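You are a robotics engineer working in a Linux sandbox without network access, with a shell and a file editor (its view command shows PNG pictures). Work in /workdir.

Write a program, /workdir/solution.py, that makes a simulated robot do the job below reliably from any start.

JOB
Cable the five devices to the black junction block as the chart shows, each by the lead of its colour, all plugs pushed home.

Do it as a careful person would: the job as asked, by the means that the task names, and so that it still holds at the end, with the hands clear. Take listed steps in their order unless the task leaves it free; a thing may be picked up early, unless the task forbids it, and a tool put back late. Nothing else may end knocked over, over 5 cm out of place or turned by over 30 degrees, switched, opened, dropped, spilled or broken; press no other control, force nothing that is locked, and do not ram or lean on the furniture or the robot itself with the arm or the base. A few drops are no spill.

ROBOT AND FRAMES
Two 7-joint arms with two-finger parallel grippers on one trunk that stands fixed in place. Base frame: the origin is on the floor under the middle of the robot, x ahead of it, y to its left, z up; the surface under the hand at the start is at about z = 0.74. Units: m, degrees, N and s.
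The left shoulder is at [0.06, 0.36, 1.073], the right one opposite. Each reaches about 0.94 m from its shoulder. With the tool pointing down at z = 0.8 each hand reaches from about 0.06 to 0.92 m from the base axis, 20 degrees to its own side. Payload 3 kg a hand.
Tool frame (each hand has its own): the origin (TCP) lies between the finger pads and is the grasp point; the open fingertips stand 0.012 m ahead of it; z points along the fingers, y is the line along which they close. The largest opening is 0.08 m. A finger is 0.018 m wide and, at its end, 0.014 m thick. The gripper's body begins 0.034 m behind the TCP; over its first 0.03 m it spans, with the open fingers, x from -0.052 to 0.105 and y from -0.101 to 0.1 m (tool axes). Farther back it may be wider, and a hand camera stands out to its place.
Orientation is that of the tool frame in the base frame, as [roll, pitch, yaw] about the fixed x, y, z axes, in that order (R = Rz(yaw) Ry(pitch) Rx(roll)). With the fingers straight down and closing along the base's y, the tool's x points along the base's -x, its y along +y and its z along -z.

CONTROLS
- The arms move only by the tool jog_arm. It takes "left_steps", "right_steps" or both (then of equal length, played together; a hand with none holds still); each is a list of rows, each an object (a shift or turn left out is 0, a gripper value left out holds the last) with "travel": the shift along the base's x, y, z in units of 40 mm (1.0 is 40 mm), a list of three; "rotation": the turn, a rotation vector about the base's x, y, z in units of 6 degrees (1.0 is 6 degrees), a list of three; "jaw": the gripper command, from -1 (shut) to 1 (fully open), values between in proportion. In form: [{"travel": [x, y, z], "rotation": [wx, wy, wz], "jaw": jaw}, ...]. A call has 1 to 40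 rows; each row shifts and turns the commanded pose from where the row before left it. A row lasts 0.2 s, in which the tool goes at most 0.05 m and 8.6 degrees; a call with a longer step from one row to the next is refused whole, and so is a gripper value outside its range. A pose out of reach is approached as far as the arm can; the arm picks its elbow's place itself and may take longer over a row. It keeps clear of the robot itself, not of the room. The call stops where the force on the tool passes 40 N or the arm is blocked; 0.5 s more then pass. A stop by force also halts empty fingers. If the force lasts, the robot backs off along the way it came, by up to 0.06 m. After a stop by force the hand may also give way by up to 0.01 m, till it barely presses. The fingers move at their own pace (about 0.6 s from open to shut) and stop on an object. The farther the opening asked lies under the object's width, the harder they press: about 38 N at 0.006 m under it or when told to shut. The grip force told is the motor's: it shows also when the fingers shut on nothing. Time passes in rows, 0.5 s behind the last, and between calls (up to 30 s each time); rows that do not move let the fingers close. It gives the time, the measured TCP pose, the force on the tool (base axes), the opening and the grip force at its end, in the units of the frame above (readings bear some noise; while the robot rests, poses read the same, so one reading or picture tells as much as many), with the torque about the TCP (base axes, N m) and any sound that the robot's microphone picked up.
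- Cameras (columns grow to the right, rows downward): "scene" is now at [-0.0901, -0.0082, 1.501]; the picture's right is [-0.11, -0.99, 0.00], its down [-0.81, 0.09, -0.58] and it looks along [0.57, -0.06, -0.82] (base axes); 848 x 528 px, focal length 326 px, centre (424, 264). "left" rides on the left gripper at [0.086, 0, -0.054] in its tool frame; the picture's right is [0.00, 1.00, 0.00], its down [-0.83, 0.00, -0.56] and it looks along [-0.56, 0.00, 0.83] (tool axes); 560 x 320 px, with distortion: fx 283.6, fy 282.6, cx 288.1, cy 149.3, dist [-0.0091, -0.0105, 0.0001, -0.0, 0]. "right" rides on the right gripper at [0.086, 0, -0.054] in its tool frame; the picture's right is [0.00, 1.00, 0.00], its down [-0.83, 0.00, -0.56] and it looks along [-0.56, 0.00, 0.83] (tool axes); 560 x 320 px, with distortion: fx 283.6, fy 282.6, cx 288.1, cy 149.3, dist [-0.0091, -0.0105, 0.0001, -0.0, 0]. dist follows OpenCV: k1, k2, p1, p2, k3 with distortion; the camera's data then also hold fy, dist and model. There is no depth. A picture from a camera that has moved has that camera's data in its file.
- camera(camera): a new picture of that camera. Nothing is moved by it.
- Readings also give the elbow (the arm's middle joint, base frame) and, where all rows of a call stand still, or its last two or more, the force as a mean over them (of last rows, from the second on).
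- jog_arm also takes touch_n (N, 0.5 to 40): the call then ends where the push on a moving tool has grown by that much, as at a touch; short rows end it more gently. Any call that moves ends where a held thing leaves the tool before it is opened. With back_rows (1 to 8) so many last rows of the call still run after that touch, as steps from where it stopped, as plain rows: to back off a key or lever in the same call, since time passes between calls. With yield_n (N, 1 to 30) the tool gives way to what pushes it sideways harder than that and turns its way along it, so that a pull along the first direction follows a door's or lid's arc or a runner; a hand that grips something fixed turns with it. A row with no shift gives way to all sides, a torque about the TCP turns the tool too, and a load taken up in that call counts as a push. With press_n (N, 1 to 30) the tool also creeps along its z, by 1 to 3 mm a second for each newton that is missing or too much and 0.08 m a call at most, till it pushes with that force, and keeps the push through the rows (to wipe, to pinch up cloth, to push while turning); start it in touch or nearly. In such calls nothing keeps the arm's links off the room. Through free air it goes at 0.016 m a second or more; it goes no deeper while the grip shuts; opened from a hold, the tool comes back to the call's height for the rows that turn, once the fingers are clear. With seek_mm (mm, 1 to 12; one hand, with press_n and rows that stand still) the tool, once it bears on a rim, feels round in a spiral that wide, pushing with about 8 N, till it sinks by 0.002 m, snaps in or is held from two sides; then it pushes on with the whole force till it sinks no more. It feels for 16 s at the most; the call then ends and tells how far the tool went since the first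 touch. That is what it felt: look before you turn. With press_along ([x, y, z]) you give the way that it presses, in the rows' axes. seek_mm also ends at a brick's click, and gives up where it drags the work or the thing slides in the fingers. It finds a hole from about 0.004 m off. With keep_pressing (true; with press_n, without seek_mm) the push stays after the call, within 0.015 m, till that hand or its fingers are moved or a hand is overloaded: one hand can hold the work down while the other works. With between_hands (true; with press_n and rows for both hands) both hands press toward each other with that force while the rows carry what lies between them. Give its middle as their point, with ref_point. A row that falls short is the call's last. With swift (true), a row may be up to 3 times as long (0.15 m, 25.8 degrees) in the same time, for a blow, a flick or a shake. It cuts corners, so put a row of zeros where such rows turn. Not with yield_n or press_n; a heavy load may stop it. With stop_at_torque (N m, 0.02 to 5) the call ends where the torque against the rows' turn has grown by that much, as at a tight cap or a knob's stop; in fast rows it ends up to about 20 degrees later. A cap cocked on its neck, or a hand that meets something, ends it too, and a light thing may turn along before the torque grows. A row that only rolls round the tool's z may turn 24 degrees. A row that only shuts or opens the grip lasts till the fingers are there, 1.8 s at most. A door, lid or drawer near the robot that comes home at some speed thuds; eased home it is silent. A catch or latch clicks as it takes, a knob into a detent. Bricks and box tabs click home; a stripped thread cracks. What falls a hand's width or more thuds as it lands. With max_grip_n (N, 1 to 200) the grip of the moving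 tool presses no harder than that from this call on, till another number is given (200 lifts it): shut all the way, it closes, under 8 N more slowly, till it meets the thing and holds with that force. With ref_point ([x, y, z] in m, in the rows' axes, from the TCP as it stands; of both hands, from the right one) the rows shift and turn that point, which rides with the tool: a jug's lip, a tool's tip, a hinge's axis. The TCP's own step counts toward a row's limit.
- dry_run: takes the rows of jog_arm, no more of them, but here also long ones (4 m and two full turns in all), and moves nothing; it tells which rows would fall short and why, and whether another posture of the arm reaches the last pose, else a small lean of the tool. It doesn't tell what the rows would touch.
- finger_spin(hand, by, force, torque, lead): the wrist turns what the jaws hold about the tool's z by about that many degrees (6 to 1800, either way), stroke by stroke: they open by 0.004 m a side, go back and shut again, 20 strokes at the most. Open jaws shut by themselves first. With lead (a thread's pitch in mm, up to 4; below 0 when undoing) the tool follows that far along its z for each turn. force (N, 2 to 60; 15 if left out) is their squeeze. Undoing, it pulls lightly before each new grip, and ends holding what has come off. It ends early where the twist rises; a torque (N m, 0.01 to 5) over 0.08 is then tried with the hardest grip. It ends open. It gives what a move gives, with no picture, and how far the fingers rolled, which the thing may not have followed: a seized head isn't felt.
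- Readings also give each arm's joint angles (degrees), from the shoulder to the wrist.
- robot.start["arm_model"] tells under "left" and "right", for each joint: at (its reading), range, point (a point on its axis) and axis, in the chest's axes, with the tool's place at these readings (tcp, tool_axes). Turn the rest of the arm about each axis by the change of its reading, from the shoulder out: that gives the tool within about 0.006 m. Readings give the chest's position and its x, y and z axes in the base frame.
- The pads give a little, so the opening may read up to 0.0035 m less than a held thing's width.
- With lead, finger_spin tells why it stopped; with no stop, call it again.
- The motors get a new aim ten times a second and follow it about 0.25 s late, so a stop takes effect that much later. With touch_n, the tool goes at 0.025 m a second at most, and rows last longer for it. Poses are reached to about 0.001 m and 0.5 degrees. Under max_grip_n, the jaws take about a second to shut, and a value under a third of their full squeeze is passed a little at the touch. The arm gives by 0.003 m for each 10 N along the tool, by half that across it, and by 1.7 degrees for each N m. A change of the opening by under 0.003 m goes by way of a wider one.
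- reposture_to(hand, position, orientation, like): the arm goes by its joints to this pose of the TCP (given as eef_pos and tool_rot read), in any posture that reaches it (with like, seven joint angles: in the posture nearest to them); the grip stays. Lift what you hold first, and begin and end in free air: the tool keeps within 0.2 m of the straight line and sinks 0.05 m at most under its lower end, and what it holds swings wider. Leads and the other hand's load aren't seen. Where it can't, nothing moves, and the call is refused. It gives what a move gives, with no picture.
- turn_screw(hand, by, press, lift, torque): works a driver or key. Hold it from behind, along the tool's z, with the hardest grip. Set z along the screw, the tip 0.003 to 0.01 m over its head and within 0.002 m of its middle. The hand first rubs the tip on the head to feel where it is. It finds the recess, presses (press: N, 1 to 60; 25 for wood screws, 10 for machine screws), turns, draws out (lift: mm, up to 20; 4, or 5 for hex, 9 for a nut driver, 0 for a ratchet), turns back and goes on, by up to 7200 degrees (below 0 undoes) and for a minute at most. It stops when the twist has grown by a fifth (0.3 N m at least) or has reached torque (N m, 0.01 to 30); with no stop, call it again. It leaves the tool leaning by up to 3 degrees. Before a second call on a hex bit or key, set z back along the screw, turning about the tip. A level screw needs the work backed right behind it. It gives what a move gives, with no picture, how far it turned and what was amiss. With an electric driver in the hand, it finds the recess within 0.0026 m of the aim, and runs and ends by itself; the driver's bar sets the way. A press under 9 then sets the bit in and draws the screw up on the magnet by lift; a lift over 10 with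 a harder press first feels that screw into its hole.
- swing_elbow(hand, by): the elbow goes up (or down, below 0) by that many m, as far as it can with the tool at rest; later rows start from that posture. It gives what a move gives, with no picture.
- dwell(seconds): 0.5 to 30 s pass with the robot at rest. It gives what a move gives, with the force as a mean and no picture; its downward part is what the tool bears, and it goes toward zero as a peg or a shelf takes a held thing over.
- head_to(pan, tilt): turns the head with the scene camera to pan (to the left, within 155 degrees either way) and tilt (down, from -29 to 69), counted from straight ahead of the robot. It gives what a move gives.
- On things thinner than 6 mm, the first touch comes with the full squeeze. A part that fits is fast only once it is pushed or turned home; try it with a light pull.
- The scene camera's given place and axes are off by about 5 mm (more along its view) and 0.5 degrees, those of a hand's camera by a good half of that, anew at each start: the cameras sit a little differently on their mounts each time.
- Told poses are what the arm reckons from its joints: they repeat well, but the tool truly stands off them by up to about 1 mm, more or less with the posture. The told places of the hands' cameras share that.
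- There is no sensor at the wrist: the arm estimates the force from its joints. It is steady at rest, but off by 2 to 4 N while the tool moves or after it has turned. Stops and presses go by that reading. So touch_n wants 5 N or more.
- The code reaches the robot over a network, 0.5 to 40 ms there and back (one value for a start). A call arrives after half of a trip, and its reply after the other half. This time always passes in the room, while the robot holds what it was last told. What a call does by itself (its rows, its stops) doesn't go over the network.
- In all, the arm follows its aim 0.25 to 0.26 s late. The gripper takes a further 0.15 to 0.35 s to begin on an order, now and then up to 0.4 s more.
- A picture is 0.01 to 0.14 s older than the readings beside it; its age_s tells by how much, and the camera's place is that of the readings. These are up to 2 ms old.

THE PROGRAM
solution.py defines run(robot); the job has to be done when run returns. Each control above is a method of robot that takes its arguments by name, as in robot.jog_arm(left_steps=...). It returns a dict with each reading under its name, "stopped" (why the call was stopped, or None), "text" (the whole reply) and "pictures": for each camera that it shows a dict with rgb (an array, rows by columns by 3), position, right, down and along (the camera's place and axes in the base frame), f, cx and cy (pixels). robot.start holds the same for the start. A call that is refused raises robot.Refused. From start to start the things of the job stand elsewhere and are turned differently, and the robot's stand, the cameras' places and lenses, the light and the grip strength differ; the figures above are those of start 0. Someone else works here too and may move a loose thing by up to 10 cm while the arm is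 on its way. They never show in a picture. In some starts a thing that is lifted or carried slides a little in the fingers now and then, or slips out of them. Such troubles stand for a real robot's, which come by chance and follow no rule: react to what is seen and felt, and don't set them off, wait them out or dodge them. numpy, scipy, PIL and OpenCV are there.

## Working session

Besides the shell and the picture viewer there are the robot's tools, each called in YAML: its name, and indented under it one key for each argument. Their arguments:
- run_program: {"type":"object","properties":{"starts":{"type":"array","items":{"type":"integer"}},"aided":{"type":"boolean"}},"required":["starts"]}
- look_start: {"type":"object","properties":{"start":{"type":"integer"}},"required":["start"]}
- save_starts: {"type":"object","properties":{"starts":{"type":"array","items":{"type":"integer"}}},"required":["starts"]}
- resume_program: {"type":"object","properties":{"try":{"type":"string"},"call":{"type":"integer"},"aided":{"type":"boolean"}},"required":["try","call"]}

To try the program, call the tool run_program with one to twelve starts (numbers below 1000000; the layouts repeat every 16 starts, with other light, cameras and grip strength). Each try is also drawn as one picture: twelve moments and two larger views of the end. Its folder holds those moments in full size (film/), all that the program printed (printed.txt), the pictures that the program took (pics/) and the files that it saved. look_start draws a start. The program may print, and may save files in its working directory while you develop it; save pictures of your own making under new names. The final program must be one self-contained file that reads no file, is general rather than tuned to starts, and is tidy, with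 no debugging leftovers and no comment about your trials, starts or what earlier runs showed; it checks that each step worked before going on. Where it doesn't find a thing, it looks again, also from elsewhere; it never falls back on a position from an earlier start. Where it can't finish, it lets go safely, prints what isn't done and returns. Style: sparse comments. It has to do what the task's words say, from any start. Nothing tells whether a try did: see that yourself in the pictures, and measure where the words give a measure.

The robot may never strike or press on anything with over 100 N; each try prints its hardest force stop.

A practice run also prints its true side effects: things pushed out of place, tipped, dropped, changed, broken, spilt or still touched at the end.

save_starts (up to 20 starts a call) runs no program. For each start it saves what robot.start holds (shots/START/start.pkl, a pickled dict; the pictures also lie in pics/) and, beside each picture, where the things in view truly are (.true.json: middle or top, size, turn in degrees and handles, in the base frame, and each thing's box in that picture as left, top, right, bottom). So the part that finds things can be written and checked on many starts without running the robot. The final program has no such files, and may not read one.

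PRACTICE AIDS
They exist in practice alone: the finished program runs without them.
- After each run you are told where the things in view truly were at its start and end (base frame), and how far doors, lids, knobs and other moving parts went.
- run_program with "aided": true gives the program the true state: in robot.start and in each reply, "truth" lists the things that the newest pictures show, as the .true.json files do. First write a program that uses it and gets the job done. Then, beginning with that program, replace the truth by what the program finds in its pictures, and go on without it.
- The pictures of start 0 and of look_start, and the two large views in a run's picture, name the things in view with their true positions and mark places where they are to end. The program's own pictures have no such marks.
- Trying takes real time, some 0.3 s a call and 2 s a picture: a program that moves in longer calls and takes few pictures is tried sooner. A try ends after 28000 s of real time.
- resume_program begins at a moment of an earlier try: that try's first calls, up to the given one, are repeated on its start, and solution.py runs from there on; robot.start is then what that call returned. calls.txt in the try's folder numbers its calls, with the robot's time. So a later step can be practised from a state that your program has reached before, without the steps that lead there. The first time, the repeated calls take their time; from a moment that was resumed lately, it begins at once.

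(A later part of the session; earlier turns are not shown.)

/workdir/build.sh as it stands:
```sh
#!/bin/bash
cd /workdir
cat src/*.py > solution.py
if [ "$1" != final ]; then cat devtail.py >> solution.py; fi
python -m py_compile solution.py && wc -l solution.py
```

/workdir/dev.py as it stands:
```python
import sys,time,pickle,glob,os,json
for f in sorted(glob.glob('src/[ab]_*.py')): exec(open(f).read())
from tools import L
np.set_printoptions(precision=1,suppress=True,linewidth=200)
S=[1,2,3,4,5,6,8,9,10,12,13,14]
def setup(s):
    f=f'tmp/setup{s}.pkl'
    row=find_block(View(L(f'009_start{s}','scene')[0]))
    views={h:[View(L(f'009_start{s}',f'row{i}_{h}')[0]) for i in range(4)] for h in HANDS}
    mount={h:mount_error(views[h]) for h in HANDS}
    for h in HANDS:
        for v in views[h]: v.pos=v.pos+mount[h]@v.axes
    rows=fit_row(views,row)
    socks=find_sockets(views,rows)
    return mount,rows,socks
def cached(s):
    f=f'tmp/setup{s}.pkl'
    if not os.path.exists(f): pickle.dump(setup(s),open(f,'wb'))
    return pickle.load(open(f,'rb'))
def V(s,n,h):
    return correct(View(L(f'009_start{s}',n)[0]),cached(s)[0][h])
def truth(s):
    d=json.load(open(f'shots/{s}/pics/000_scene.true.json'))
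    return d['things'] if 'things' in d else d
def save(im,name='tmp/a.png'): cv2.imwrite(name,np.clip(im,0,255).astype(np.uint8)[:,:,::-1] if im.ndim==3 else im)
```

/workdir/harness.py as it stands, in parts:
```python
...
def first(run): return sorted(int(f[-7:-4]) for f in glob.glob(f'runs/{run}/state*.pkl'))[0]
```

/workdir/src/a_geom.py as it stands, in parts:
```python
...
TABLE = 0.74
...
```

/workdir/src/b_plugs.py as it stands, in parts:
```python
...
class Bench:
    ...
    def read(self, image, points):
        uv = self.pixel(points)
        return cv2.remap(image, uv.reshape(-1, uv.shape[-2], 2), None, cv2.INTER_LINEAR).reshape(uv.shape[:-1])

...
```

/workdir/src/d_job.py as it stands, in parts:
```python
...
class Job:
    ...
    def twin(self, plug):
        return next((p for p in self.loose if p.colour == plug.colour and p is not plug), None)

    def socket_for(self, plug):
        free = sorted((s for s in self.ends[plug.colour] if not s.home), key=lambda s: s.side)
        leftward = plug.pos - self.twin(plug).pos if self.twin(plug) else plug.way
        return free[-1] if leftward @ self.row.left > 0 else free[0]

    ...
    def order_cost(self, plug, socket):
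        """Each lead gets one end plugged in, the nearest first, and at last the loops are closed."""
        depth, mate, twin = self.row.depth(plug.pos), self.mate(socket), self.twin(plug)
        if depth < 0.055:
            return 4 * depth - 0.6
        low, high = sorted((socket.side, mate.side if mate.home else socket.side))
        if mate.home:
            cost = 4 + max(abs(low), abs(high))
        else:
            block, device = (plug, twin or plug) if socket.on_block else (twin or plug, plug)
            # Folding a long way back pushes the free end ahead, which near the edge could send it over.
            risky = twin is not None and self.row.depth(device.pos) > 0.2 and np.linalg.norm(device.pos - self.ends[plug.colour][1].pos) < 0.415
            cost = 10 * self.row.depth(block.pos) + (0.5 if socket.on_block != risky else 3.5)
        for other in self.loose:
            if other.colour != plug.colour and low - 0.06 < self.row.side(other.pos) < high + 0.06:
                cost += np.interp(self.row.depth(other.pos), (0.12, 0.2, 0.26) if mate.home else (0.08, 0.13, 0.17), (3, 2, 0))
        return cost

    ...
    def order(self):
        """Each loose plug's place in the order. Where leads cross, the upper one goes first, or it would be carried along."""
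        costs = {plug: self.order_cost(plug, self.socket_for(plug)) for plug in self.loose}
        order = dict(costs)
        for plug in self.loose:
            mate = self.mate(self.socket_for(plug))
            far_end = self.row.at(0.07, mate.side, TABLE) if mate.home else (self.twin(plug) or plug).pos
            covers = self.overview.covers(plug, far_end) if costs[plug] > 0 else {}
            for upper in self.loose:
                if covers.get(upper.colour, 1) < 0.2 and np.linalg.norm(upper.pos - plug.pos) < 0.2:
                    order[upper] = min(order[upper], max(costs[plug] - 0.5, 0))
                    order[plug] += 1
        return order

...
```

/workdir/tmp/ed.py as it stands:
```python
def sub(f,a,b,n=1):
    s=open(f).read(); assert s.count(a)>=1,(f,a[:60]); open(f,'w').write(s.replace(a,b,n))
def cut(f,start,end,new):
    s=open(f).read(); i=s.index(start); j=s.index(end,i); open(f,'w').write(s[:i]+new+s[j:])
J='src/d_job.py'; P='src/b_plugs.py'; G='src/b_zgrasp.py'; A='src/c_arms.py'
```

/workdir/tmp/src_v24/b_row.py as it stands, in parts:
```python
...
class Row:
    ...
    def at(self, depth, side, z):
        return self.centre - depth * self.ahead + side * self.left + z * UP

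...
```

```bash
cd /workdir; ./lg.sh 026_start33 | cut -c1-300; ./lg.sh 026_start35 | cut -c1-330; python mont.py 026_start35
```

```text
== 026_start33

v9 [cf10]l gr(258,207)>199 (ends,-2,-25,1.96) |spot d0.235 u0.580 e.82 put 
v12 [cf2]r bl(211,-194)>-402 (side,-95,4,1.3) |spot d0.245 u-0.580 l bl(166,336)>-83 (side,85,4,1.0) |spot d0.245 u-0.050 s.89 s.87 put 
v16 l pu(170,152)>101 (side,87,4,1.0) |spot d0.190 u-0.050 r pu(196,-380)>-182 (side,-93,4,1.0) |spot d0.190 u-0.580 s.86 s.87 put 
v20 r ye(42,-318)>-292 (corners,20,20,1.72) |spot d0.125 u-0.580 l or(94,318)>308 (ends,5,12,1.64) |spot d0.125 u0.580 c.92 e.89 put 
v24 l or(115,47)>55 (final,-89,20,0.0) f.86 OK |climbed left [0.469 0.193 1.07 ] [ 28. -14. 20. 156. 84. -33. -46.] 
v27 l ye(162,-45)>9 (ends,8,12,1.65) e.86 put 
v30 l ye(145,-44)>9 (final,82,20,0.0) f.86 OK 
v33 l pu(186,-46)>101 (final,92,20,0.0) f.86 OK 
v36 l bl(246,-49)>-83 (final,91,20,0.0) f.9 OK 
v39 [cf1]l gr(256,48)>-37 (side,88,4,1.3) s.73 put 
v42 r gr(181,46)>-37 (final,-88,20,0.0) f.84 OK 
v45 r bl(248,-521)>-402 (final,-100,20,0.0) f.86 OK 
v48 l gr(254,387)>199 (final,95,20,0.0) f.85 OK 
v51 r pu(185,-331)>-182 (final,-77,20,0.3) f.83 OK 
v54 l or(138,514)>308 (final,83,20,0.0) f.84 OK |climbed left [0.478 0.4 1.069] [ 139. 26. -164. 170. -54. -32. 40.] 
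v57 r ye(144,-443)>-292 (final,-82,20,0.0) f.84 OK 
v60 |check_row v66 []
== 026_start35

v9 r bl(128,-245)>-421 (side,-75,4,1.3) |spot d0.260 u-0.580 l bl(231,277)>-102 (side,95,4,1.0) |spot d0.260 u-0.050 s.9 s.86 put |climbed left [0.314 0.155 1.07 ] [ -6. -50. 38. 152. 30. 76. 77.] |move [right] {} SHORT None None [(([ 0.31 , -0.401, 0.985]), ([-164., 31., 162., 159., 162., -33., -99.]))] |climbed right [ 0.31 -0
v13 l gr(241,80)>179 (side,94,4,1.0) |spot d0.235 u0.580 s.83 put 
v16 r ye(30,-360)>-310 (corners,18,26,2.46) |spot d0.125 u-0.580 l or(56,256)>289 (ends,-9,12,1.65) |spot d0.125 u0.580 c.91 |take False w 0.0 z0.7556 
v19 l or(58,256)>289 (ends,-9,12,1.65) |spot d0.125 u0.580 r pu(144,-421)>-200 (side,-101,4,1.0) |spot d0.165 u-0.580 e.89 s.84 put 
v23 r ye(93,-214)>-310 (ends,7,12,1.64) |spot d0.125 u-0.580 l or(124,575)>289 (side,92,4,1.0) |spot d0.145 u0.580 e.9 s.87 put 
v27 l ye(111,-46)>-10 (ends,-1,12,1.62) |spot d0.205 u-0.050 r ye(126,-581)>-310 (side,-91,4,1.0) |spot d0.205 u-0.580 e.89 s.86 |take False w None z0.7670 
v31 r ye(127,-582)>-310 (ends,1,12,1.86) |spot d0.200 u-0.580 l ye(111,-46)>-10 (ends,-1,12,1.62) |spot d0.200 u-0.050 e.89 e.89 put 
v35 l pu(81,-58)>82 (ends,-13,12,1.66) |spot d0.145 u-0.050 r pu(157,-588)>-200 (side,-96,4,1.24) |spot d0.145 u-0.580 e.87 s.84 put 
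v39 r or(88,51)>36 (ends,8,12,1.65) |spot d0.160 u0.050 l or(147,579)>289 (side,90,4,1.24) |spot d0.160 u0.580 e.89 s.84 put 
v43 r or(157,49)>36 (final,-91,20,0.0) f.86 OK 
v46 l pu(145,-53)>82 (final,91,20,0.0) f.86 OK |from [-19.4 -0.3 1. ] 
     ~ [-10. -0.1 -1. ] F[-5. 0. -2.] w0.0138 None : the force on the tool changed by as much as was asked; the commanded pos 
     ~ [-13.7 -0.9 1.5] F[-2. 1. -2.] w0.0138 None 
     ~ [ 0.4 1.3 -2. ] F[-6. 0. -1.] w0.0138 snap : it sank and bears again, or is held from two sides; the commanded pose is 
v49 l ye(202,-46)>-10 (final,89,20,0.0) f.84 OK |from [-19. -0.3 0.8] 
     ~ [-10.3 -0.5 0.4] F[-4. 1. 2.] w0.0138 None : the force on the tool changed by as much as was asked; the commanded pose 
     ~ [-14.6 0.1 -0.3] F[ 2. -2. 1.] w0.0138 None 
     ~ [-0.4 0.5 -1.6] F[ 1. -1. 1.] w0.0138 snap : it sank and bears again, or is held from two sides; the commanded pose is 
v52 r gr(215,48)>-56 (final,-87,20,0.0) f.85 OK 
v55 l bl(264,-53)>-102 (final,91,20,0.0) f.85 OK |from [-19.2 -0.3 0.6] 
     ~ [-7.7 -0.3 -0.4] F[ 0. 0. -0.] w0.0136 None : the force on the tool changed by as much as was asked; the commanded pos 
     ~ [-14.4 -0.1 0.6] F[-0. 1. -2.] w0.0136 None 
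     ~ [ 3.1 0.7 -3.8] F[-1. 0. 1.] w0.0136 snap : it sank and bears again, or is held from two sides; the commanded pose is  
v58 [cf3]l gr(247,381)>179 (final,101,20,0.0) f.84 OK 
v61 [cf5]l or(181,477)>289 (final,81,20,0.0) f.85 OK |climbed left [0.479 0.4 1.069] [ 139. 26. -164. 170. -53. -33. 39.] 
v64 [cf5]r bl(259,-535)>-421 (ends,-7,-25,1.97) e.91 put 
v67 [cf2]r bl(183,-516)>-421 (final,-80,20,0.0) f.9 OK 
v70 r ye(212,-456)>-310 (final,-97,20,0.0) f.86 OK 
v73 r pu(155,-379)>-200 (ends,7,12,1.64) e.78 |take False w 0.0032 z0.7583 
v76 r pu(173,-381)>-200 (final,-98,20,0.3) f.79 |HEARD pop jog_arm |move [right] {step: 0.01} SHORT None None |push False [-5.3 3.6 0.9] w 0.0135 None None [-112. -32. 148. 136. 7. 6. 37.] |from [-19.3 -0.5 -0.1] 
     ~ [-7.3 0.9 -0.7] F[ 0. 0. -2.] w0.0135 snap ): the force on the tool changed by as much as was asked; the commanded pos 
     ~ [-13.3 0.4 0. ] F[ 6. 6. -5.] w0.0136 None 
     ~ [-6.8 1.5 3.1] F[-7. 5. -2.] w0.0135 None 
     ~ [-8.1 0.3 1.9] F[11. 8. -1.] w0.0136 None 
     ~ [-5.3 3.6 0.9] F[ -6. 3. -10.] w0.0135 None |HEARD pop jog_arm put 
v79 |HEARD pop jog_arm OK |retested black -0.102 True False |take False w 0.0 z0.7883 |retested black -0.421 False False 
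v81 N bl(19,-364)>-421 None put |tugged black -0.421 
v83 r bl(240,-359)>-421 (final,-33,20,0.0) f.87 OK |from [-18.8 0.2 0.3] 
     ~ [-10.4 -0.7 -0.1] F[-4. 0. -1.] w0.0138 None ): the force on the tool changed by as much as was asked; the commanded p 
     ~ [-14.1 1.5 -0.1] F[ 2. -2. -1.] w0.0138 None 
     ~ [-0.4 1.4 0.7] F[-1. 0. -2.] w0.0138 snap ): it sank and bears again, or is held from two sides; the commanded pose is 
v86 r pu(211,-312)>-200 (final,-70,20,0.32) f.87 OK 
v89 |HEARD pop jog_arm OK |retested orange 0.289 True False |HEARD pop jog_arm OK |retested green 0.179 True False |HEARD pop jog_arm OK |retested purple 0.082 True False |HEARD pop jog_arm OK |retested orange 0.036 True False |HEARD pop jog_arm OK |retested yellow -0.010 True False |HEARD pop jog_arm OK |retested green -0.056 T
v91 |check_row v97 []
```

View /workdir/tmp/a.png

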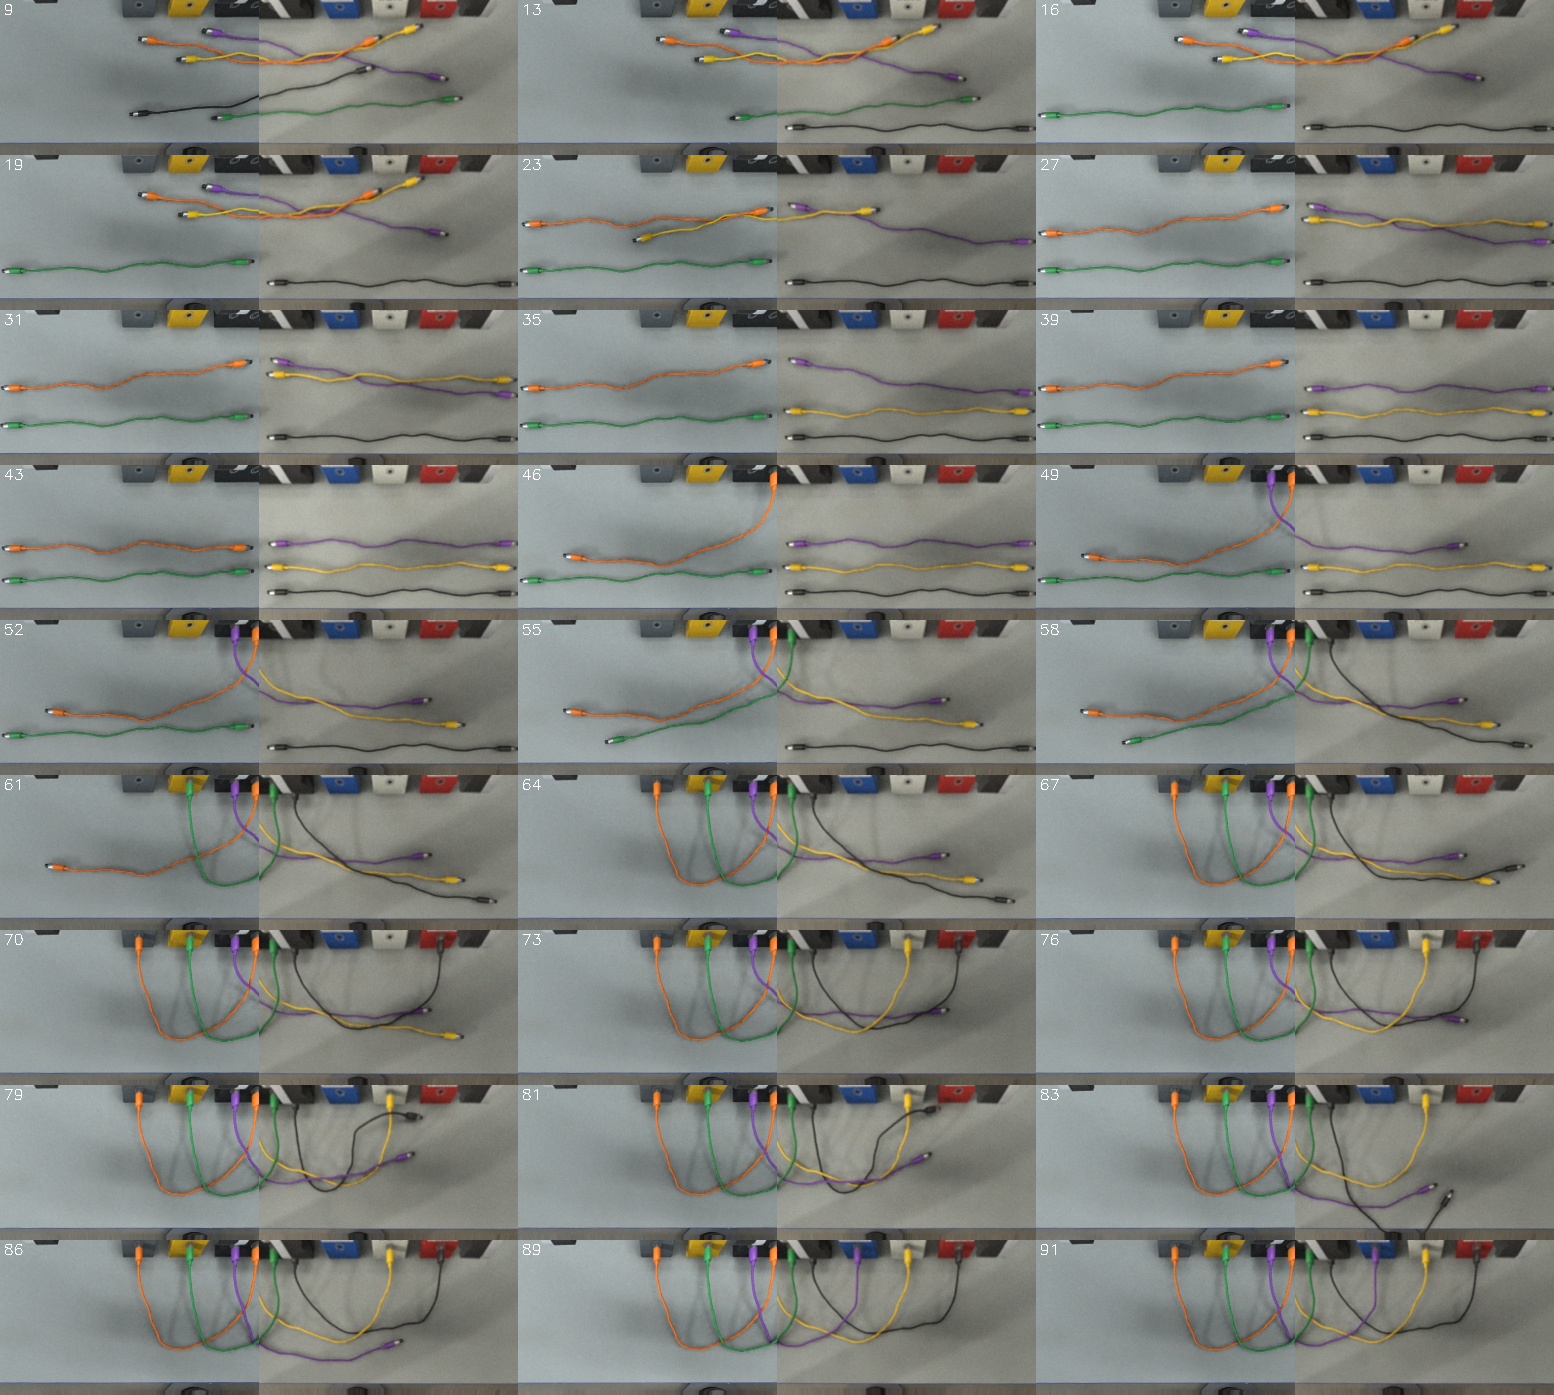

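```bash
cd /workdir; python - <<'E'
exec(open('tmp/ed.py').read())
sub(J,'''        """Each lead gets one end plugged in, the nearest first, and at last the loops are closed."""
''','''        """Each lead gets one end plugged in, the nearest first. Then the loops are closed from the block outward, so that none hooks another."""
''')
sub(J,'''            cost = 4 + max(abs(low), abs(high))
''','''            device = self.ends[plug.colour][0]
            cost = 4.2 + 3 * sum(0 < other.side / device.side < 1 for other, _ in self.ends.values() if not other.home)
''')
cut(J,'''        """Each loose plug's place in the order.''','        return order','''        """Each loose plug's place in the order. A loose lead that lies across it goes first, or it would be carried along."""
        costs = {plug: self.order_cost(plug, self.socket_for(plug)) for plug in self.loose}
        order = dict(costs)
        for plug in self.loose:
            mate = self.mate(self.socket_for(plug))
            far_end = self.row.at(0.07, mate.side, TABLE) if mate.home else (self.twin(plug) or plug).pos
            near = [p for p in self.loose if p.colour != plug.colour and self.twin(p) and np.linalg.norm(p.pos - plug.pos) < 0.2]
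            covers = self.overview.covers(plug, far_end) if near and costs[plug] > 0 else {}
            for upper in near:
                if covers.get(upper.colour, 1) < 0.2:
                    order[upper] = min(order[upper], max(costs[plug] - 0.5, 0))
                    order[plug] += 1
''')
E
./build.sh; rm -rf tmp/src_v27; cp -r src tmp/src_v27
```

```text
1370 solution.py
```

run_program:
  starts: [51,46,37,47,38,41,44,40,42,34,43,36]

```text
start 51: the program ran to its end; ended at 606 s after 394 calls; force stops 0; side effects: none; picture: runs/027_start51/film.png
truly, at the start (base frame, m): orange lead middle [0.464, 0.106, 0.745]; orange plug middle [0.498, 0.373, 0.748], turned 170.0 degrees; orange plug middle [0.499, -0.156, 0.748], turned -156.0 degrees; green lead middle [0.335, -0.075, 0.743]; green plug middle [0.313, 0.196, 0.747], turned -175.0 degrees; green plug middle [0.358, -0.346, 0.747], turned -175.0 degrees; purple lead middle [0.463, -0.046, 0.743]; purple plug middle [0.515, 0.221, 0.748], turned 169.0 degrees; purple plug middle [0.411, -0.313, 0.748], turned 168.0 degrees; yellow lead middle [0.47, 0.011, 0.745]; yellow plug middle [0.452, 0.281, 0.748], turned -179.0 degrees; yellow plug middle [0.526, -0.253, 0.748], turned -162.0 degrees; black lead middle [0.363, 0.125, 0.745]; black plug middle [0.322, 0.394, 0.747], turned -175.0 degrees; black plug middle [0.429, -0.138, 0.747], turned -166.0 degrees; cabling chart middle [0.813, -0.038, 0.918], turned -99.0 degrees
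truly, at the end (base frame, m): orange lead middle [0.405, 0.273, 0.76]; orange plug middle [0.537, 0.4, 0.782], turned 90.0 degrees; orange plug middle [0.537, 0.146, 0.782], turned -90.0 degrees; green lead middle [0.403, 0.172, 0.761]; green plug middle [0.537, 0.29, 0.782], turned 90.0 degrees; green plug middle [0.537, 0.054, 0.782], turned -90.0 degrees; purple lead middle [0.41, 0.053, 0.757]; purple plug middle [0.537, 0.192, 0.782], turned 90.0 degrees; purple plug middle [0.537, -0.09, 0.782], turned -91.0 degrees; yellow lead middle [0.413, -0.05, 0.758]; yellow plug middle [0.537, 0.1, 0.782], turned 90.0 degrees; yellow plug middle [0.537, -0.2, 0.781], turned -90.0 degrees; black lead middle [0.417, -0.151, 0.759]; black plug middle [0.537, 0.008, 0.782], turned 90.0 degrees; black plug middle [0.537, -0.31, 0.782], turned -89.0 degrees
time 605.9 home 10 cpu 139

start 46: the program ran to its end; ended at 501 s after 312 calls; force stops 0; side effects: none; picture: runs/027_start46/film.png
truly, at the start (base frame, m): orange lead middle [0.487, -0.09, 0.744]; orange plug middle [0.501, 0.181, 0.748], turned 177.0 degrees; orange plug middle [0.469, -0.362, 0.747], turned 177.0 degrees; green lead middle [0.287, -0.022, 0.743]; green plug middle [0.294, 0.25, 0.747], turned 179.0 degrees; green plug middle [0.281, -0.294, 0.747], turned 179.0 degrees; purple lead middle [0.5, 0.095, 0.743]; purple plug middle [0.471, 0.365, 0.747], turned -172.0 degrees; purple plug middle [0.527, -0.175, 0.747], turned -174.0 degrees; yellow lead middle [0.438, 0.01, 0.743]; yellow plug middle [0.402, 0.275, 0.75], turned -161.0 degrees; yellow plug middle [0.419, -0.26, 0.747], turned 174.0 degrees; black lead middle [0.368, 0.133, 0.743]; black plug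 middle [0.408, 0.402, 0.747], turned 171.0 degrees; black plug middle [0.328, -0.136, 0.747], turned 172.0 degrees; cabling chart middle [0.823, 0.069, 0.918], turned -108.0 degrees
truly, at the end (base frame, m): orange lead middle [0.405, 0.222, 0.76]; orange plug middle [0.537, 0.35, 0.782], turned 90.0 degrees; orange plug middle [0.537, 0.096, 0.782], turned -90.0 degrees; green lead middle [0.403, 0.122, 0.761]; green plug middle [0.537, 0.24, 0.782], turned 90.0 degrees; green plug middle [0.537, 0.004, 0.782], turned -90.0 degrees; purple lead middle [0.409, 0.003, 0.759]; purple plug middle [0.537, 0.142, 0.782], turned 90.0 degrees; purple plug middle [0.537, -0.14, 0.782], turned -90.0 degrees; yellow lead middle [0.413, -0.101, 0.758]; yellow plug middle [0.537, 0.05, 0.782], turned 90.0 degrees; yellow plug middle [0.537, -0.25, 0.782], turned -90.0 degrees; black lead middle [0.417, -0.2, 0.76]; black plug middle [0.537, -0.042, 0.782], turned 90.0 degrees; black plug middle [0.537, -0.36, 0.782], turned -90.0 degrees
time 501.4 home 10 cpu 93

start 37: the program ran to its end; ended at 596 s after 355 calls; force stops 0; side effects: none; picture: runs/027_start37/film.png
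truly, at the start (base frame, m): orange lead middle [0.457, 0.09, 0.745]; orange plug middle [0.514, 0.348, 0.747], turned -174.0 degrees; orange plug middle [0.408, -0.169, 0.747], turned -174.0 degrees; green lead middle [0.281, 0.101, 0.743]; green plug middle [0.279, 0.373, 0.747], turned -180.0 degrees; green plug middle [0.283, -0.171, 0.747], turned -180.0 degrees; purple lead middle [0.371, -0.019, 0.743]; purple plug middle [0.361, 0.253, 0.747], turned -178.0 degrees; purple plug middle [0.381, -0.291, 0.747], turned -178.0 degrees; yellow lead middle [0.454, 0.114, 0.743]; yellow plug middle [0.409, 0.369, 0.747], turned 166.0 degrees; yellow plug middle [0.509, -0.141, 0.747], turned 173.0 degrees; black lead middle [0.335, 0.062, 0.743]; black plug middle [0.323, 0.334, 0.747], turned -178.0 degrees; black plug middle [0.346, -0.21, 0.747], turned -178.0 degrees; cabling chart middle [0.802, 0.029, 0.918], turned -100.0 degrees
truly, at the end (base frame, m): orange lead middle [0.404, 0.272, 0.759]; orange plug middle [0.537, 0.4, 0.782], turned 90.0 degrees; orange plug middle [0.536, 0.146, 0.78], turned -90.0 degrees; green lead middle [0.403, 0.172, 0.759]; green plug middle [0.537, 0.29, 0.782], turned 90.0 degrees; green plug middle [0.537, 0.054, 0.781], turned -90.0 degrees; purple lead middle [0.423, 0.023, 0.758]; purple plug middle [0.537, 0.192, 0.782], turned 91.0 degrees; purple plug middle [0.537, -0.09, 0.782], turned -89.0 degrees; yellow lead middle [0.414, -0.058, 0.757]; yellow plug middle [0.537, 0.1, 0.782], turned 90.0 degrees; yellow plug middle [0.537, -0.2, 0.782], turned -90.0 degrees; black lead middle [0.417, -0.15, 0.759]; black plug middle [0.537, 0.008, 0.782], turned 90.0 degrees; black plug middle [0.537, -0.31, 0.781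], turned -90.0 degrees
time 595.7 home 10 cpu 105

start 47: the program ran to its end; ended at 559 s after 369 calls; force stops 0; side effects: none; picture: runs/027_start47/film.png
truly, at the start (base frame, m): orange lead middle [0.423, -0.011, 0.743]; orange plug middle [0.422, 0.261, 0.747], turned -180.0 degrees; orange plug middle [0.425, -0.283, 0.747], turned -180.0 degrees; green lead middle [0.282, 0.031, 0.743]; green plug middle [0.284, 0.303, 0.747], turned 180.0 degrees; green plug middle [0.281, -0.241, 0.747], turned 180.0 degrees; purple lead middle [0.492, -0.088, 0.743]; purple plug middle [0.482, 0.184, 0.747], turned -175.0 degrees; purple plug middle [0.486, -0.36, 0.747], turned 178.0 degrees; yellow lead middle [0.516, 0.061, 0.743]; yellow plug middle [0.506, 0.331, 0.747], turned 179.0 degrees; yellow plug middle [0.511, -0.209, 0.747], turned 172.0 degrees; black lead middle [0.347, -0.064, 0.743]; black plug middle [0.352, 0.208, 0.747], turned 179.0 degrees; black plug middle [0.341, -0.336, 0.747], turned 179.0 degrees; cabling chart middle [0.754, -0.072, 0.918], turned -89.0 degrees
truly, at the end (base frame, m): orange lead middle [0.404, 0.221, 0.76]; orange plug middle [0.537, 0.349, 0.783], turned 91.0 degrees; orange plug middle [0.536, 0.096, 0.781], turned -90.0 degrees; green lead middle [0.403, 0.121, 0.76]; green plug middle [0.537, 0.239, 0.782], turned 91.0 degrees; green plug middle [0.537, 0.004, 0.782], turned -90.0 degrees; purple lead middle [0.41, -0.003, 0.759]; purple plug middle [0.537, 0.141, 0.782], turned 91.0 degrees; purple plug middle [0.537, -0.14, 0.782], turned -89.0 degrees; yellow lead middle [0.412, -0.103, 0.758]; yellow plug middle [0.537, 0.049, 0.782], turned 91.0 degrees; yellow plug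 middle [0.537, -0.25, 0.781], turned -89.0 degrees; black lead middle [0.417, -0.201, 0.761]; black plug middle [0.537, -0.042, 0.782], turned 90.0 degrees; black plug middle [0.537, -0.36, 0.782], turned -90.0 degrees
time 559.2 home 10 cpu 105

start 38: the program ran to its end; ended at 613 s after 368 calls; force stops 0; side effects: none; picture: runs/027_start38/film.png
truly, at the start (base frame, m): orange lead middle [0.515, -0.053, 0.743]; orange plug middle [0.5, 0.219, 0.747], turned 178.0 degrees; orange plug middle [0.528, -0.325, 0.747], turned 179.0 degrees; green lead middle [0.368, -0.156, 0.743]; green plug middle [0.302, 0.106, 0.747], turned -176.0 degrees; green plug middle [0.43, -0.419, 0.747], turned -168.0 degrees; purple lead middle [0.497, -0.201, 0.744]; purple plug middle [0.53, 0.068, 0.747], turned 164.0 degrees; purple plug middle [0.492, -0.473, 0.747], turned 180.0 degrees; yellow lead middle [0.467, -0.115, 0.743]; yellow plug middle [0.46, 0.157, 0.747], turned -178.0 degrees; yellow plug middle [0.475, -0.387, 0.747], turned -178.0 degrees; black lead middle [0.351, 0.029, 0.745]; black plug middle [0.335, 0.299, 0.747], turned -177.0 degrees; black plug middle [0.323, -0.239, 0.747], turned 170.0 degrees; cabling chart middle [0.772, -0.145, 0.918], turned -94.0 degrees
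truly, at the end (base frame, m): orange lead middle [0.405, 0.122, 0.758]; orange plug middle [0.537, 0.25, 0.782], turned 90.0 degrees; orange plug middle [0.537, -0.004, 0.782], turned -90.0 degrees; green lead middle [0.403, 0.021, 0.76]; green plug middle [0.537, 0.14, 0.782], turned 90.0 degrees; green plug middle [0.537, -0.096, 0.781], turned -90.0 degrees; purple lead middle [0.409, -0.099, 0.76]; purple plug middle [0.537, 0.042, 0.782], turned 90.0 degrees; purple plug middle [0.537, -0.24, 0.782], turned -90.0 degrees; yellow lead middle [0.413, -0.201, 0.756]; yellow plug middle [0.537, -0.05, 0.781], turned 90.0 degrees; yellow plug middle [0.537, -0.35, 0.781], turned -90.0 degrees; black lead middle [0.416, -0.3, 0.76]; black plug middle [0.537, -0.142, 0.782], turned 90.0 degrees; black plug middle [0.537, -0.46, 0.782], turned -90.0 degrees
time 612.9 home 10 cpu 132

start 41: the program ran to its end; ended at 559 s after 380 calls; force stops 0; side effects: none; picture: runs/027_start41/film.png
truly, at the start (base frame, m): orange lead middle [0.487, 0.094, 0.744]; orange plug middle [0.466, 0.359, 0.747], turned 171.0 degrees; orange plug middle [0.524, -0.17, 0.747], turned 177.0 degrees; green lead middle [0.297, -0.105, 0.743]; green plug middle [0.276, 0.16, 0.747], turned 170.0 degrees; green plug middle [0.346, -0.37, 0.747], turned -179.0 degrees; purple lead middle [0.408, 0.048, 0.743]; purple plug middle [0.422, 0.32, 0.747], turned 177.0 degrees; purple plug middle [0.394, -0.223, 0.747], turned 177.0 degrees; yellow lead middle [0.491, -0.111, 0.743]; yellow plug middle [0.517, 0.159, 0.747], turned 176.0 degrees; yellow plug middle [0.475, -0.382, 0.747], turned 176.0 degrees; black lead middle [0.323, 0.01, 0.744]; black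 plug middle [0.299, 0.281, 0.747], turned -174.0 degrees; black plug middle [0.317, -0.261, 0.748], turned 170.0 degrees; cabling chart middle [0.829, 0.131, 0.918], turned -111.0 degrees
truly, at the end (base frame, m): orange lead middle [0.405, 0.222, 0.759]; orange plug middle [0.537, 0.35, 0.782], turned 90.0 degrees; orange plug middle [0.537, 0.096, 0.782], turned -90.0 degrees; green lead middle [0.403, 0.124, 0.759]; green plug middle [0.537, 0.24, 0.782], turned 90.0 degrees; green plug middle [0.537, 0.004, 0.782], turned -91.0 degrees; purple lead middle [0.409, 0.003, 0.761]; purple plug middle [0.537, 0.142, 0.783], turned 90.0 degrees; purple plug middle [0.537, -0.14, 0.782], turned -90.0 degrees; yellow lead middle [0.412, -0.101, 0.759]; yellow plug middle [0.537, 0.05, 0.782], turned 90.0 degrees; yellow plug middle [0.537, -0.25, 0.782], turned -90.0 degrees; black lead middle [0.417, -0.2, 0.758]; black plug middle [0.537, -0.042, 0.781], turned 90.0 degrees; black plug middle [0.537, -0.36, 0.782], turned -90.0 degrees
time 559.0 home 10 cpu 131

start 44: the program ran to its end; ended at 469 s after 308 calls; force stops 0; side effects: none; picture: runs/027_start44/film.png
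truly, at the start (base frame, m): orange lead middle [0.551, 0.056, 0.744]; orange plug middle [0.503, 0.319, 0.747], turned -176.0 degrees; orange plug middle [0.642, -0.199, 0.747], turned -163.0 degrees; green lead middle [0.41, -0.088, 0.743]; green plug middle [0.404, 0.184, 0.747], turned -179.0 degrees; green plug middle [0.416, -0.36, 0.747], turned -179.0 degrees; purple lead middle [0.489, -0.131, 0.745]; purple plug middle [0.426, 0.133, 0.748], turned -162.0 degrees; purple plug middle [0.529, -0.4, 0.747], turned -176.0 degrees; yellow lead middle [0.59, -0.005, 0.743]; yellow plug middle [0.563, 0.265, 0.747], turned -174.0 degrees; yellow plug middle [0.616, -0.276, 0.747], turned -174.0 degrees; black lead middle [0.466, -0.041, 0.743]; black plug middle [0.44, 0.23, 0.747], turned -174.0 degrees; black plug middle [0.493, -0.312, 0.747], turned -174.0 degrees
truly, at the end (base frame, m): orange lead middle [0.505, 0.22, 0.759]; orange plug middle [0.637, 0.35, 0.782], turned 90.0 degrees; orange plug middle [0.637, 0.096, 0.782], turned -90.0 degrees; green lead middle [0.504, 0.119, 0.76]; green plug middle [0.637, 0.24, 0.782], turned 90.0 degrees; green plug middle [0.637, 0.004, 0.782], turned -90.0 degrees; purple lead middle [0.508, 0.002, 0.761]; purple plug middle [0.637, 0.141, 0.782], turned 90.0 degrees; purple plug middle [0.637, -0.14, 0.781], turned -90.0 degrees; yellow lead middle [0.514, -0.104, 0.757]; yellow plug middle [0.637, 0.05, 0.782], turned 90.0 degrees; yellow plug middle [0.637, -0.25, 0.782], turned -90.0 degrees; black lead middle [0.516, -0.201, 0.758]; black plug middle [0.637, -0.042, 0.782], turned 90.0 degrees; black plug middle [0.637, -0.36, 0.782], turned -90.0 degrees
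time 468.7 home 10 cpu 92

start 40: the program ran to its end; ended at 542 s after 365 calls; force stops 0; side effects: none; picture: runs/027_start40/film.png
truly, at the start (base frame, m): orange lead middle [0.471, 0.007, 0.744]; orange plug middle [0.451, 0.278, 0.747], turned -178.0 degrees; orange plug middle [0.475, -0.264, 0.747], turned 180.0 degrees; green lead middle [0.297, -0.179, 0.743]; green plug middle [0.279, 0.093, 0.747], turned -176.0 degrees; green plug middle [0.315, -0.45, 0.747], turned -176.0 degrees; purple lead middle [0.345, -0.149, 0.743]; purple plug middle [0.318, 0.122, 0.747], turned -174.0 degrees; purple plug middle [0.371, -0.42, 0.747], turned -174.0 degrees; yellow lead middle [0.524, 0.013, 0.743]; yellow plug middle [0.517, 0.284, 0.747], turned -179.0 degrees; yellow plug middle [0.53, -0.259, 0.747], turned -179.0 degrees; black lead middle [0.457, -0.078, 0.743]; black plug middle [0.396, 0.185, 0.747], turned -171.0 degrees; black plug middle [0.519, -0.34, 0.747], turned -179.0 degrees
truly, at the end (base frame, m): orange lead middle [0.405, 0.12, 0.761]; orange plug middle [0.537, 0.25, 0.782], turned 90.0 degrees; orange plug middle [0.537, -0.004, 0.782], turned -90.0 degrees; green lead middle [0.403, 0.024, 0.76]; green plug middle [0.537, 0.14, 0.783], turned 91.0 degrees; green plug middle [0.537, -0.096, 0.782], turned -90.0 degrees; purple lead middle [0.408, -0.1, 0.763]; purple plug middle [0.537, 0.042, 0.782], turned 91.0 degrees; purple plug middle [0.537, -0.24, 0.782], turned -90.0 degrees; yellow lead middle [0.414, -0.201, 0.758]; yellow plug middle [0.537, -0.05, 0.782], turned 90.0 degrees; yellow plug middle [0.537, -0.35, 0.782], turned -90.0 degrees; black lead middle [0.417, -0.3, 0.759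]; black plug middle [0.537, -0.142, 0.782], turned 90.0 degrees; black plug middle [0.537, -0.46, 0.782], turned -90.0 degrees
time 542.2 home 10 cpu 105

start 42: the program ran to its end; ended at 594 s after 395 calls; force stops 0; side effects: none; picture: runs/027_start42/film.png
truly, at the start (base frame, m): orange lead middle [0.501, -0.044, 0.746]; orange plug middle [0.509, 0.228, 0.747], turned 176.0 degrees; orange plug middle [0.503, -0.317, 0.747], turned -179.0 degrees; green lead middle [0.305, 0.048, 0.743]; green plug middle [0.303, 0.32, 0.747], turned -180.0 degrees; green plug middle [0.307, -0.224, 0.747], turned -180.0 degrees; purple lead middle [0.375, -0.008, 0.743]; purple plug middle [0.395, 0.264, 0.747], turned 176.0 degrees; purple plug middle [0.354, -0.279, 0.747], turned 176.0 degrees; yellow lead middle [0.507, 0.059, 0.743]; yellow plug middle [0.527, 0.329, 0.747], turned 180.0 degrees; yellow plug middle [0.481, -0.211, 0.747], turned 178.0 degrees; black lead middle [0.414, 0.101, 0.743]; black plug middle [0.425, 0.373, 0.747], turned 178.0 degrees; black plug middle [0.403, -0.171, 0.747], turned 178.0 degrees; cabling chart middle [0.836, 0.113, 0.918], turned -79.0 degrees
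truly, at the end (base frame, m): orange lead middle [0.405, 0.274, 0.757]; orange plug middle [0.537, 0.4, 0.781], turned 89.0 degrees; orange plug middle [0.537, 0.146, 0.782], turned -90.0 degrees; green lead middle [0.403, 0.172, 0.76]; green plug middle [0.537, 0.29, 0.782], turned 89.0 degrees; green plug middle [0.537, 0.054, 0.782], turned -90.0 degrees; purple lead middle [0.409, 0.053, 0.761]; purple plug middle [0.537, 0.192, 0.782], turned 90.0 degrees; purple plug middle [0.537, -0.09, 0.782], turned -90.0 degrees; yellow lead middle [0.413, -0.049, 0.757]; yellow plug middle [0.537, 0.1, 0.781], turned 90.0 degrees; yellow plug middle [0.537, -0.2, 0.782], turned -90.0 degrees; black lead middle [0.417, -0.149, 0.76]; black plug middle [0.537, 0.008, 0.782], turned 90.0 degrees; black plug middle [0.537, -0.31, 0.783], turned -91.0 degrees
time 593.8 home 10 cpu 115

start 34: the program ran to its end; ended at 606 s after 386 calls; force stops 0; side effects: none; picture: runs/027_start34/film.png
truly, at the start (base frame, m): orange lead middle [0.536, 0.067, 0.743]; orange plug middle [0.516, 0.337, 0.747], turned -177.0 degrees; orange plug middle [0.56, -0.203, 0.747], turned -177.0 degrees; green lead middle [0.37, -0.121, 0.743]; green plug middle [0.363, 0.151, 0.747], turned -179.0 degrees; green plug middle [0.376, -0.393, 0.747], turned -179.0 degrees; purple lead middle [0.436, -0.019, 0.743]; purple plug middle [0.43, 0.253, 0.747], turned -179.0 degrees; purple plug middle [0.44, -0.291, 0.747], turned -179.0 degrees; yellow lead middle [0.523, -0.107, 0.744]; yellow plug middle [0.546, 0.164, 0.747], turned 172.0 degrees; yellow plug middle [0.505, -0.379, 0.747], turned 176.0 degrees; black lead middle [0.493, -0.032, 0.743]; black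 plug middle [0.492, 0.24, 0.747], turned -180.0 degrees; black plug middle [0.494, -0.304, 0.747], turned -180.0 degrees; cabling chart middle [0.875, -0.1, 0.918], turned -98.0 degrees
truly, at the end (base frame, m): orange lead middle [0.455, 0.173, 0.759]; orange plug middle [0.587, 0.3, 0.782], turned 90.0 degrees; orange plug middle [0.587, 0.046, 0.782], turned -90.0 degrees; green lead middle [0.453, 0.072, 0.76]; green plug middle [0.587, 0.19, 0.782], turned 90.0 degrees; green plug middle [0.587, -0.046, 0.782], turned -90.0 degrees; purple lead middle [0.459, -0.048, 0.761]; purple plug middle [0.587, 0.092, 0.782], turned 90.0 degrees; purple plug middle [0.587, -0.19, 0.782], turned -90.0 degrees; yellow lead middle [0.463, -0.149, 0.758]; yellow plug middle [0.587, 0.0, 0.782], turned 90.0 degrees; yellow plug middle [0.587, -0.3, 0.782], turned -90.0 degrees; black lead middle [0.467, -0.25, 0.759]; black plug middle [0.587, -0.092, 0.782], turned 90.0 degrees; black plug middle [0.587, -0.41, 0.782], turned -90.0 degrees
time 605.6 home 10 cpu 141

start 43: the program ran to its end; ended at 487 s after 317 calls; force stops 0; side effects: none; picture: runs/027_start43/film.png
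truly, at the start (base frame, m): orange lead middle [0.41, 0.061, 0.745]; orange plug middle [0.442, 0.33, 0.747], turned 174.0 degrees; orange plug middle [0.419, -0.207, 0.747], turned -166.0 degrees; green lead middle [0.305, -0.121, 0.743]; green plug middle [0.286, 0.151, 0.747], turned -176.0 degrees; green plug middle [0.323, -0.392, 0.747], turned -176.0 degrees; purple lead middle [0.502, -0.047, 0.743]; purple plug middle [0.5, 0.225, 0.747], turned -180.0 degrees; purple plug middle [0.504, -0.319, 0.747], turned -180.0 degrees; yellow lead middle [0.426, 0.024, 0.743]; yellow plug middle [0.389, 0.292, 0.747], turned -179.0 degrees; yellow plug middle [0.466, -0.243, 0.747], turned -176.0 degrees; black lead middle [0.347, -0.011, 0.743]; black plug middle [0.342, 0.261, 0.747], turned -179.0 degrees; black plug middle [0.353, -0.283, 0.747], turned -179.0 degrees; cabling chart middle [0.771, -0.119, 0.918], turned -93.0 degrees
truly, at the end (base frame, m): orange lead middle [0.405, 0.17, 0.761]; orange plug middle [0.537, 0.3, 0.783], turned 90.0 degrees; orange plug middle [0.537, 0.046, 0.783], turned -90.0 degrees; green lead middle [0.403, 0.07, 0.76]; green plug middle [0.537, 0.19, 0.782], turned 90.0 degrees; green plug middle [0.537, -0.046, 0.782], turned -90.0 degrees; purple lead middle [0.409, -0.051, 0.759]; purple plug middle [0.537, 0.092, 0.782], turned 90.0 degrees; purple plug middle [0.537, -0.19, 0.782], turned -90.0 degrees; yellow lead middle [0.412, -0.153, 0.757]; yellow plug middle [0.537, -0.001, 0.781], turned 91.0 degrees; yellow plug middle [0.537, -0.3, 0.781], turned -90.0 degrees; black lead middle [0.417, -0.25, 0.759]; black plug middle [0.537, -0.092, 0.782], turned 90.0 degrees; black plug middle [0.537, -0.41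, 0.782], turned -90.0 degrees
time 486.8 home 10 cpu 94

start 36: the program ran to its end; ended at 558 s after 332 calls; force stops 0; side effects: none; picture: runs/027_start36/film.png
truly, at the start (base frame, m): orange lead middle [0.593, 0.141, 0.743]; orange plug middle [0.567, 0.412, 0.747], turned -177.0 degrees; orange plug middle [0.607, -0.13, 0.747], turned -174.0 degrees; green lead middle [0.389, -0.019, 0.743]; green plug middle [0.385, 0.253, 0.747], turned -179.0 degrees; green plug middle [0.394, -0.291, 0.747], turned -179.0 degrees; purple lead middle [0.509, 0.081, 0.744]; purple plug middle [0.592, 0.335, 0.748], turned 160.0 degrees; purple plug middle [0.486, -0.186, 0.747], turned -179.0 degrees; yellow lead middle [0.557, 0.049, 0.743]; yellow plug middle [0.538, 0.32, 0.747], turned 176.0 degrees; yellow plug middle [0.578, -0.223, 0.747], turned -177.0 degrees; black lead middle [0.463, -0.002, 0.743]; black plug middle [0.477, 0.27, 0.747], turned 177.0 degrees; black plug middle [0.449, -0.273, 0.747], turned 177.0 degrees; cabling chart middle [0.9, -0.04, 0.918], turned -99.0 degrees
truly, at the end (base frame, m): orange lead middle [0.505, 0.222, 0.757]; orange plug middle [0.637, 0.35, 0.782], turned 90.0 degrees; orange plug middle [0.637, 0.096, 0.78], turned -90.0 degrees; green lead middle [0.503, 0.122, 0.761]; green plug middle [0.637, 0.24, 0.782], turned 90.0 degrees; green plug middle [0.637, 0.004, 0.781], turned -90.0 degrees; purple lead middle [0.509, 0.004, 0.759]; purple plug middle [0.637, 0.142, 0.782], turned 90.0 degrees; purple plug middle [0.637, -0.14, 0.782], turned -90.0 degrees; yellow lead middle [0.513, -0.105, 0.758]; yellow plug middle [0.637, 0.05, 0.782], turned 90.0 degrees; yellow plug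 middle [0.637, -0.25, 0.782], turned -90.0 degrees; black lead middle [0.517, -0.2, 0.76]; black plug middle [0.637, -0.042, 0.782], turned 90.0 degrees; black plug middle [0.637, -0.36, 0.782], turned -90.0 degrees
time 558.2 home 10 cpu 94
```

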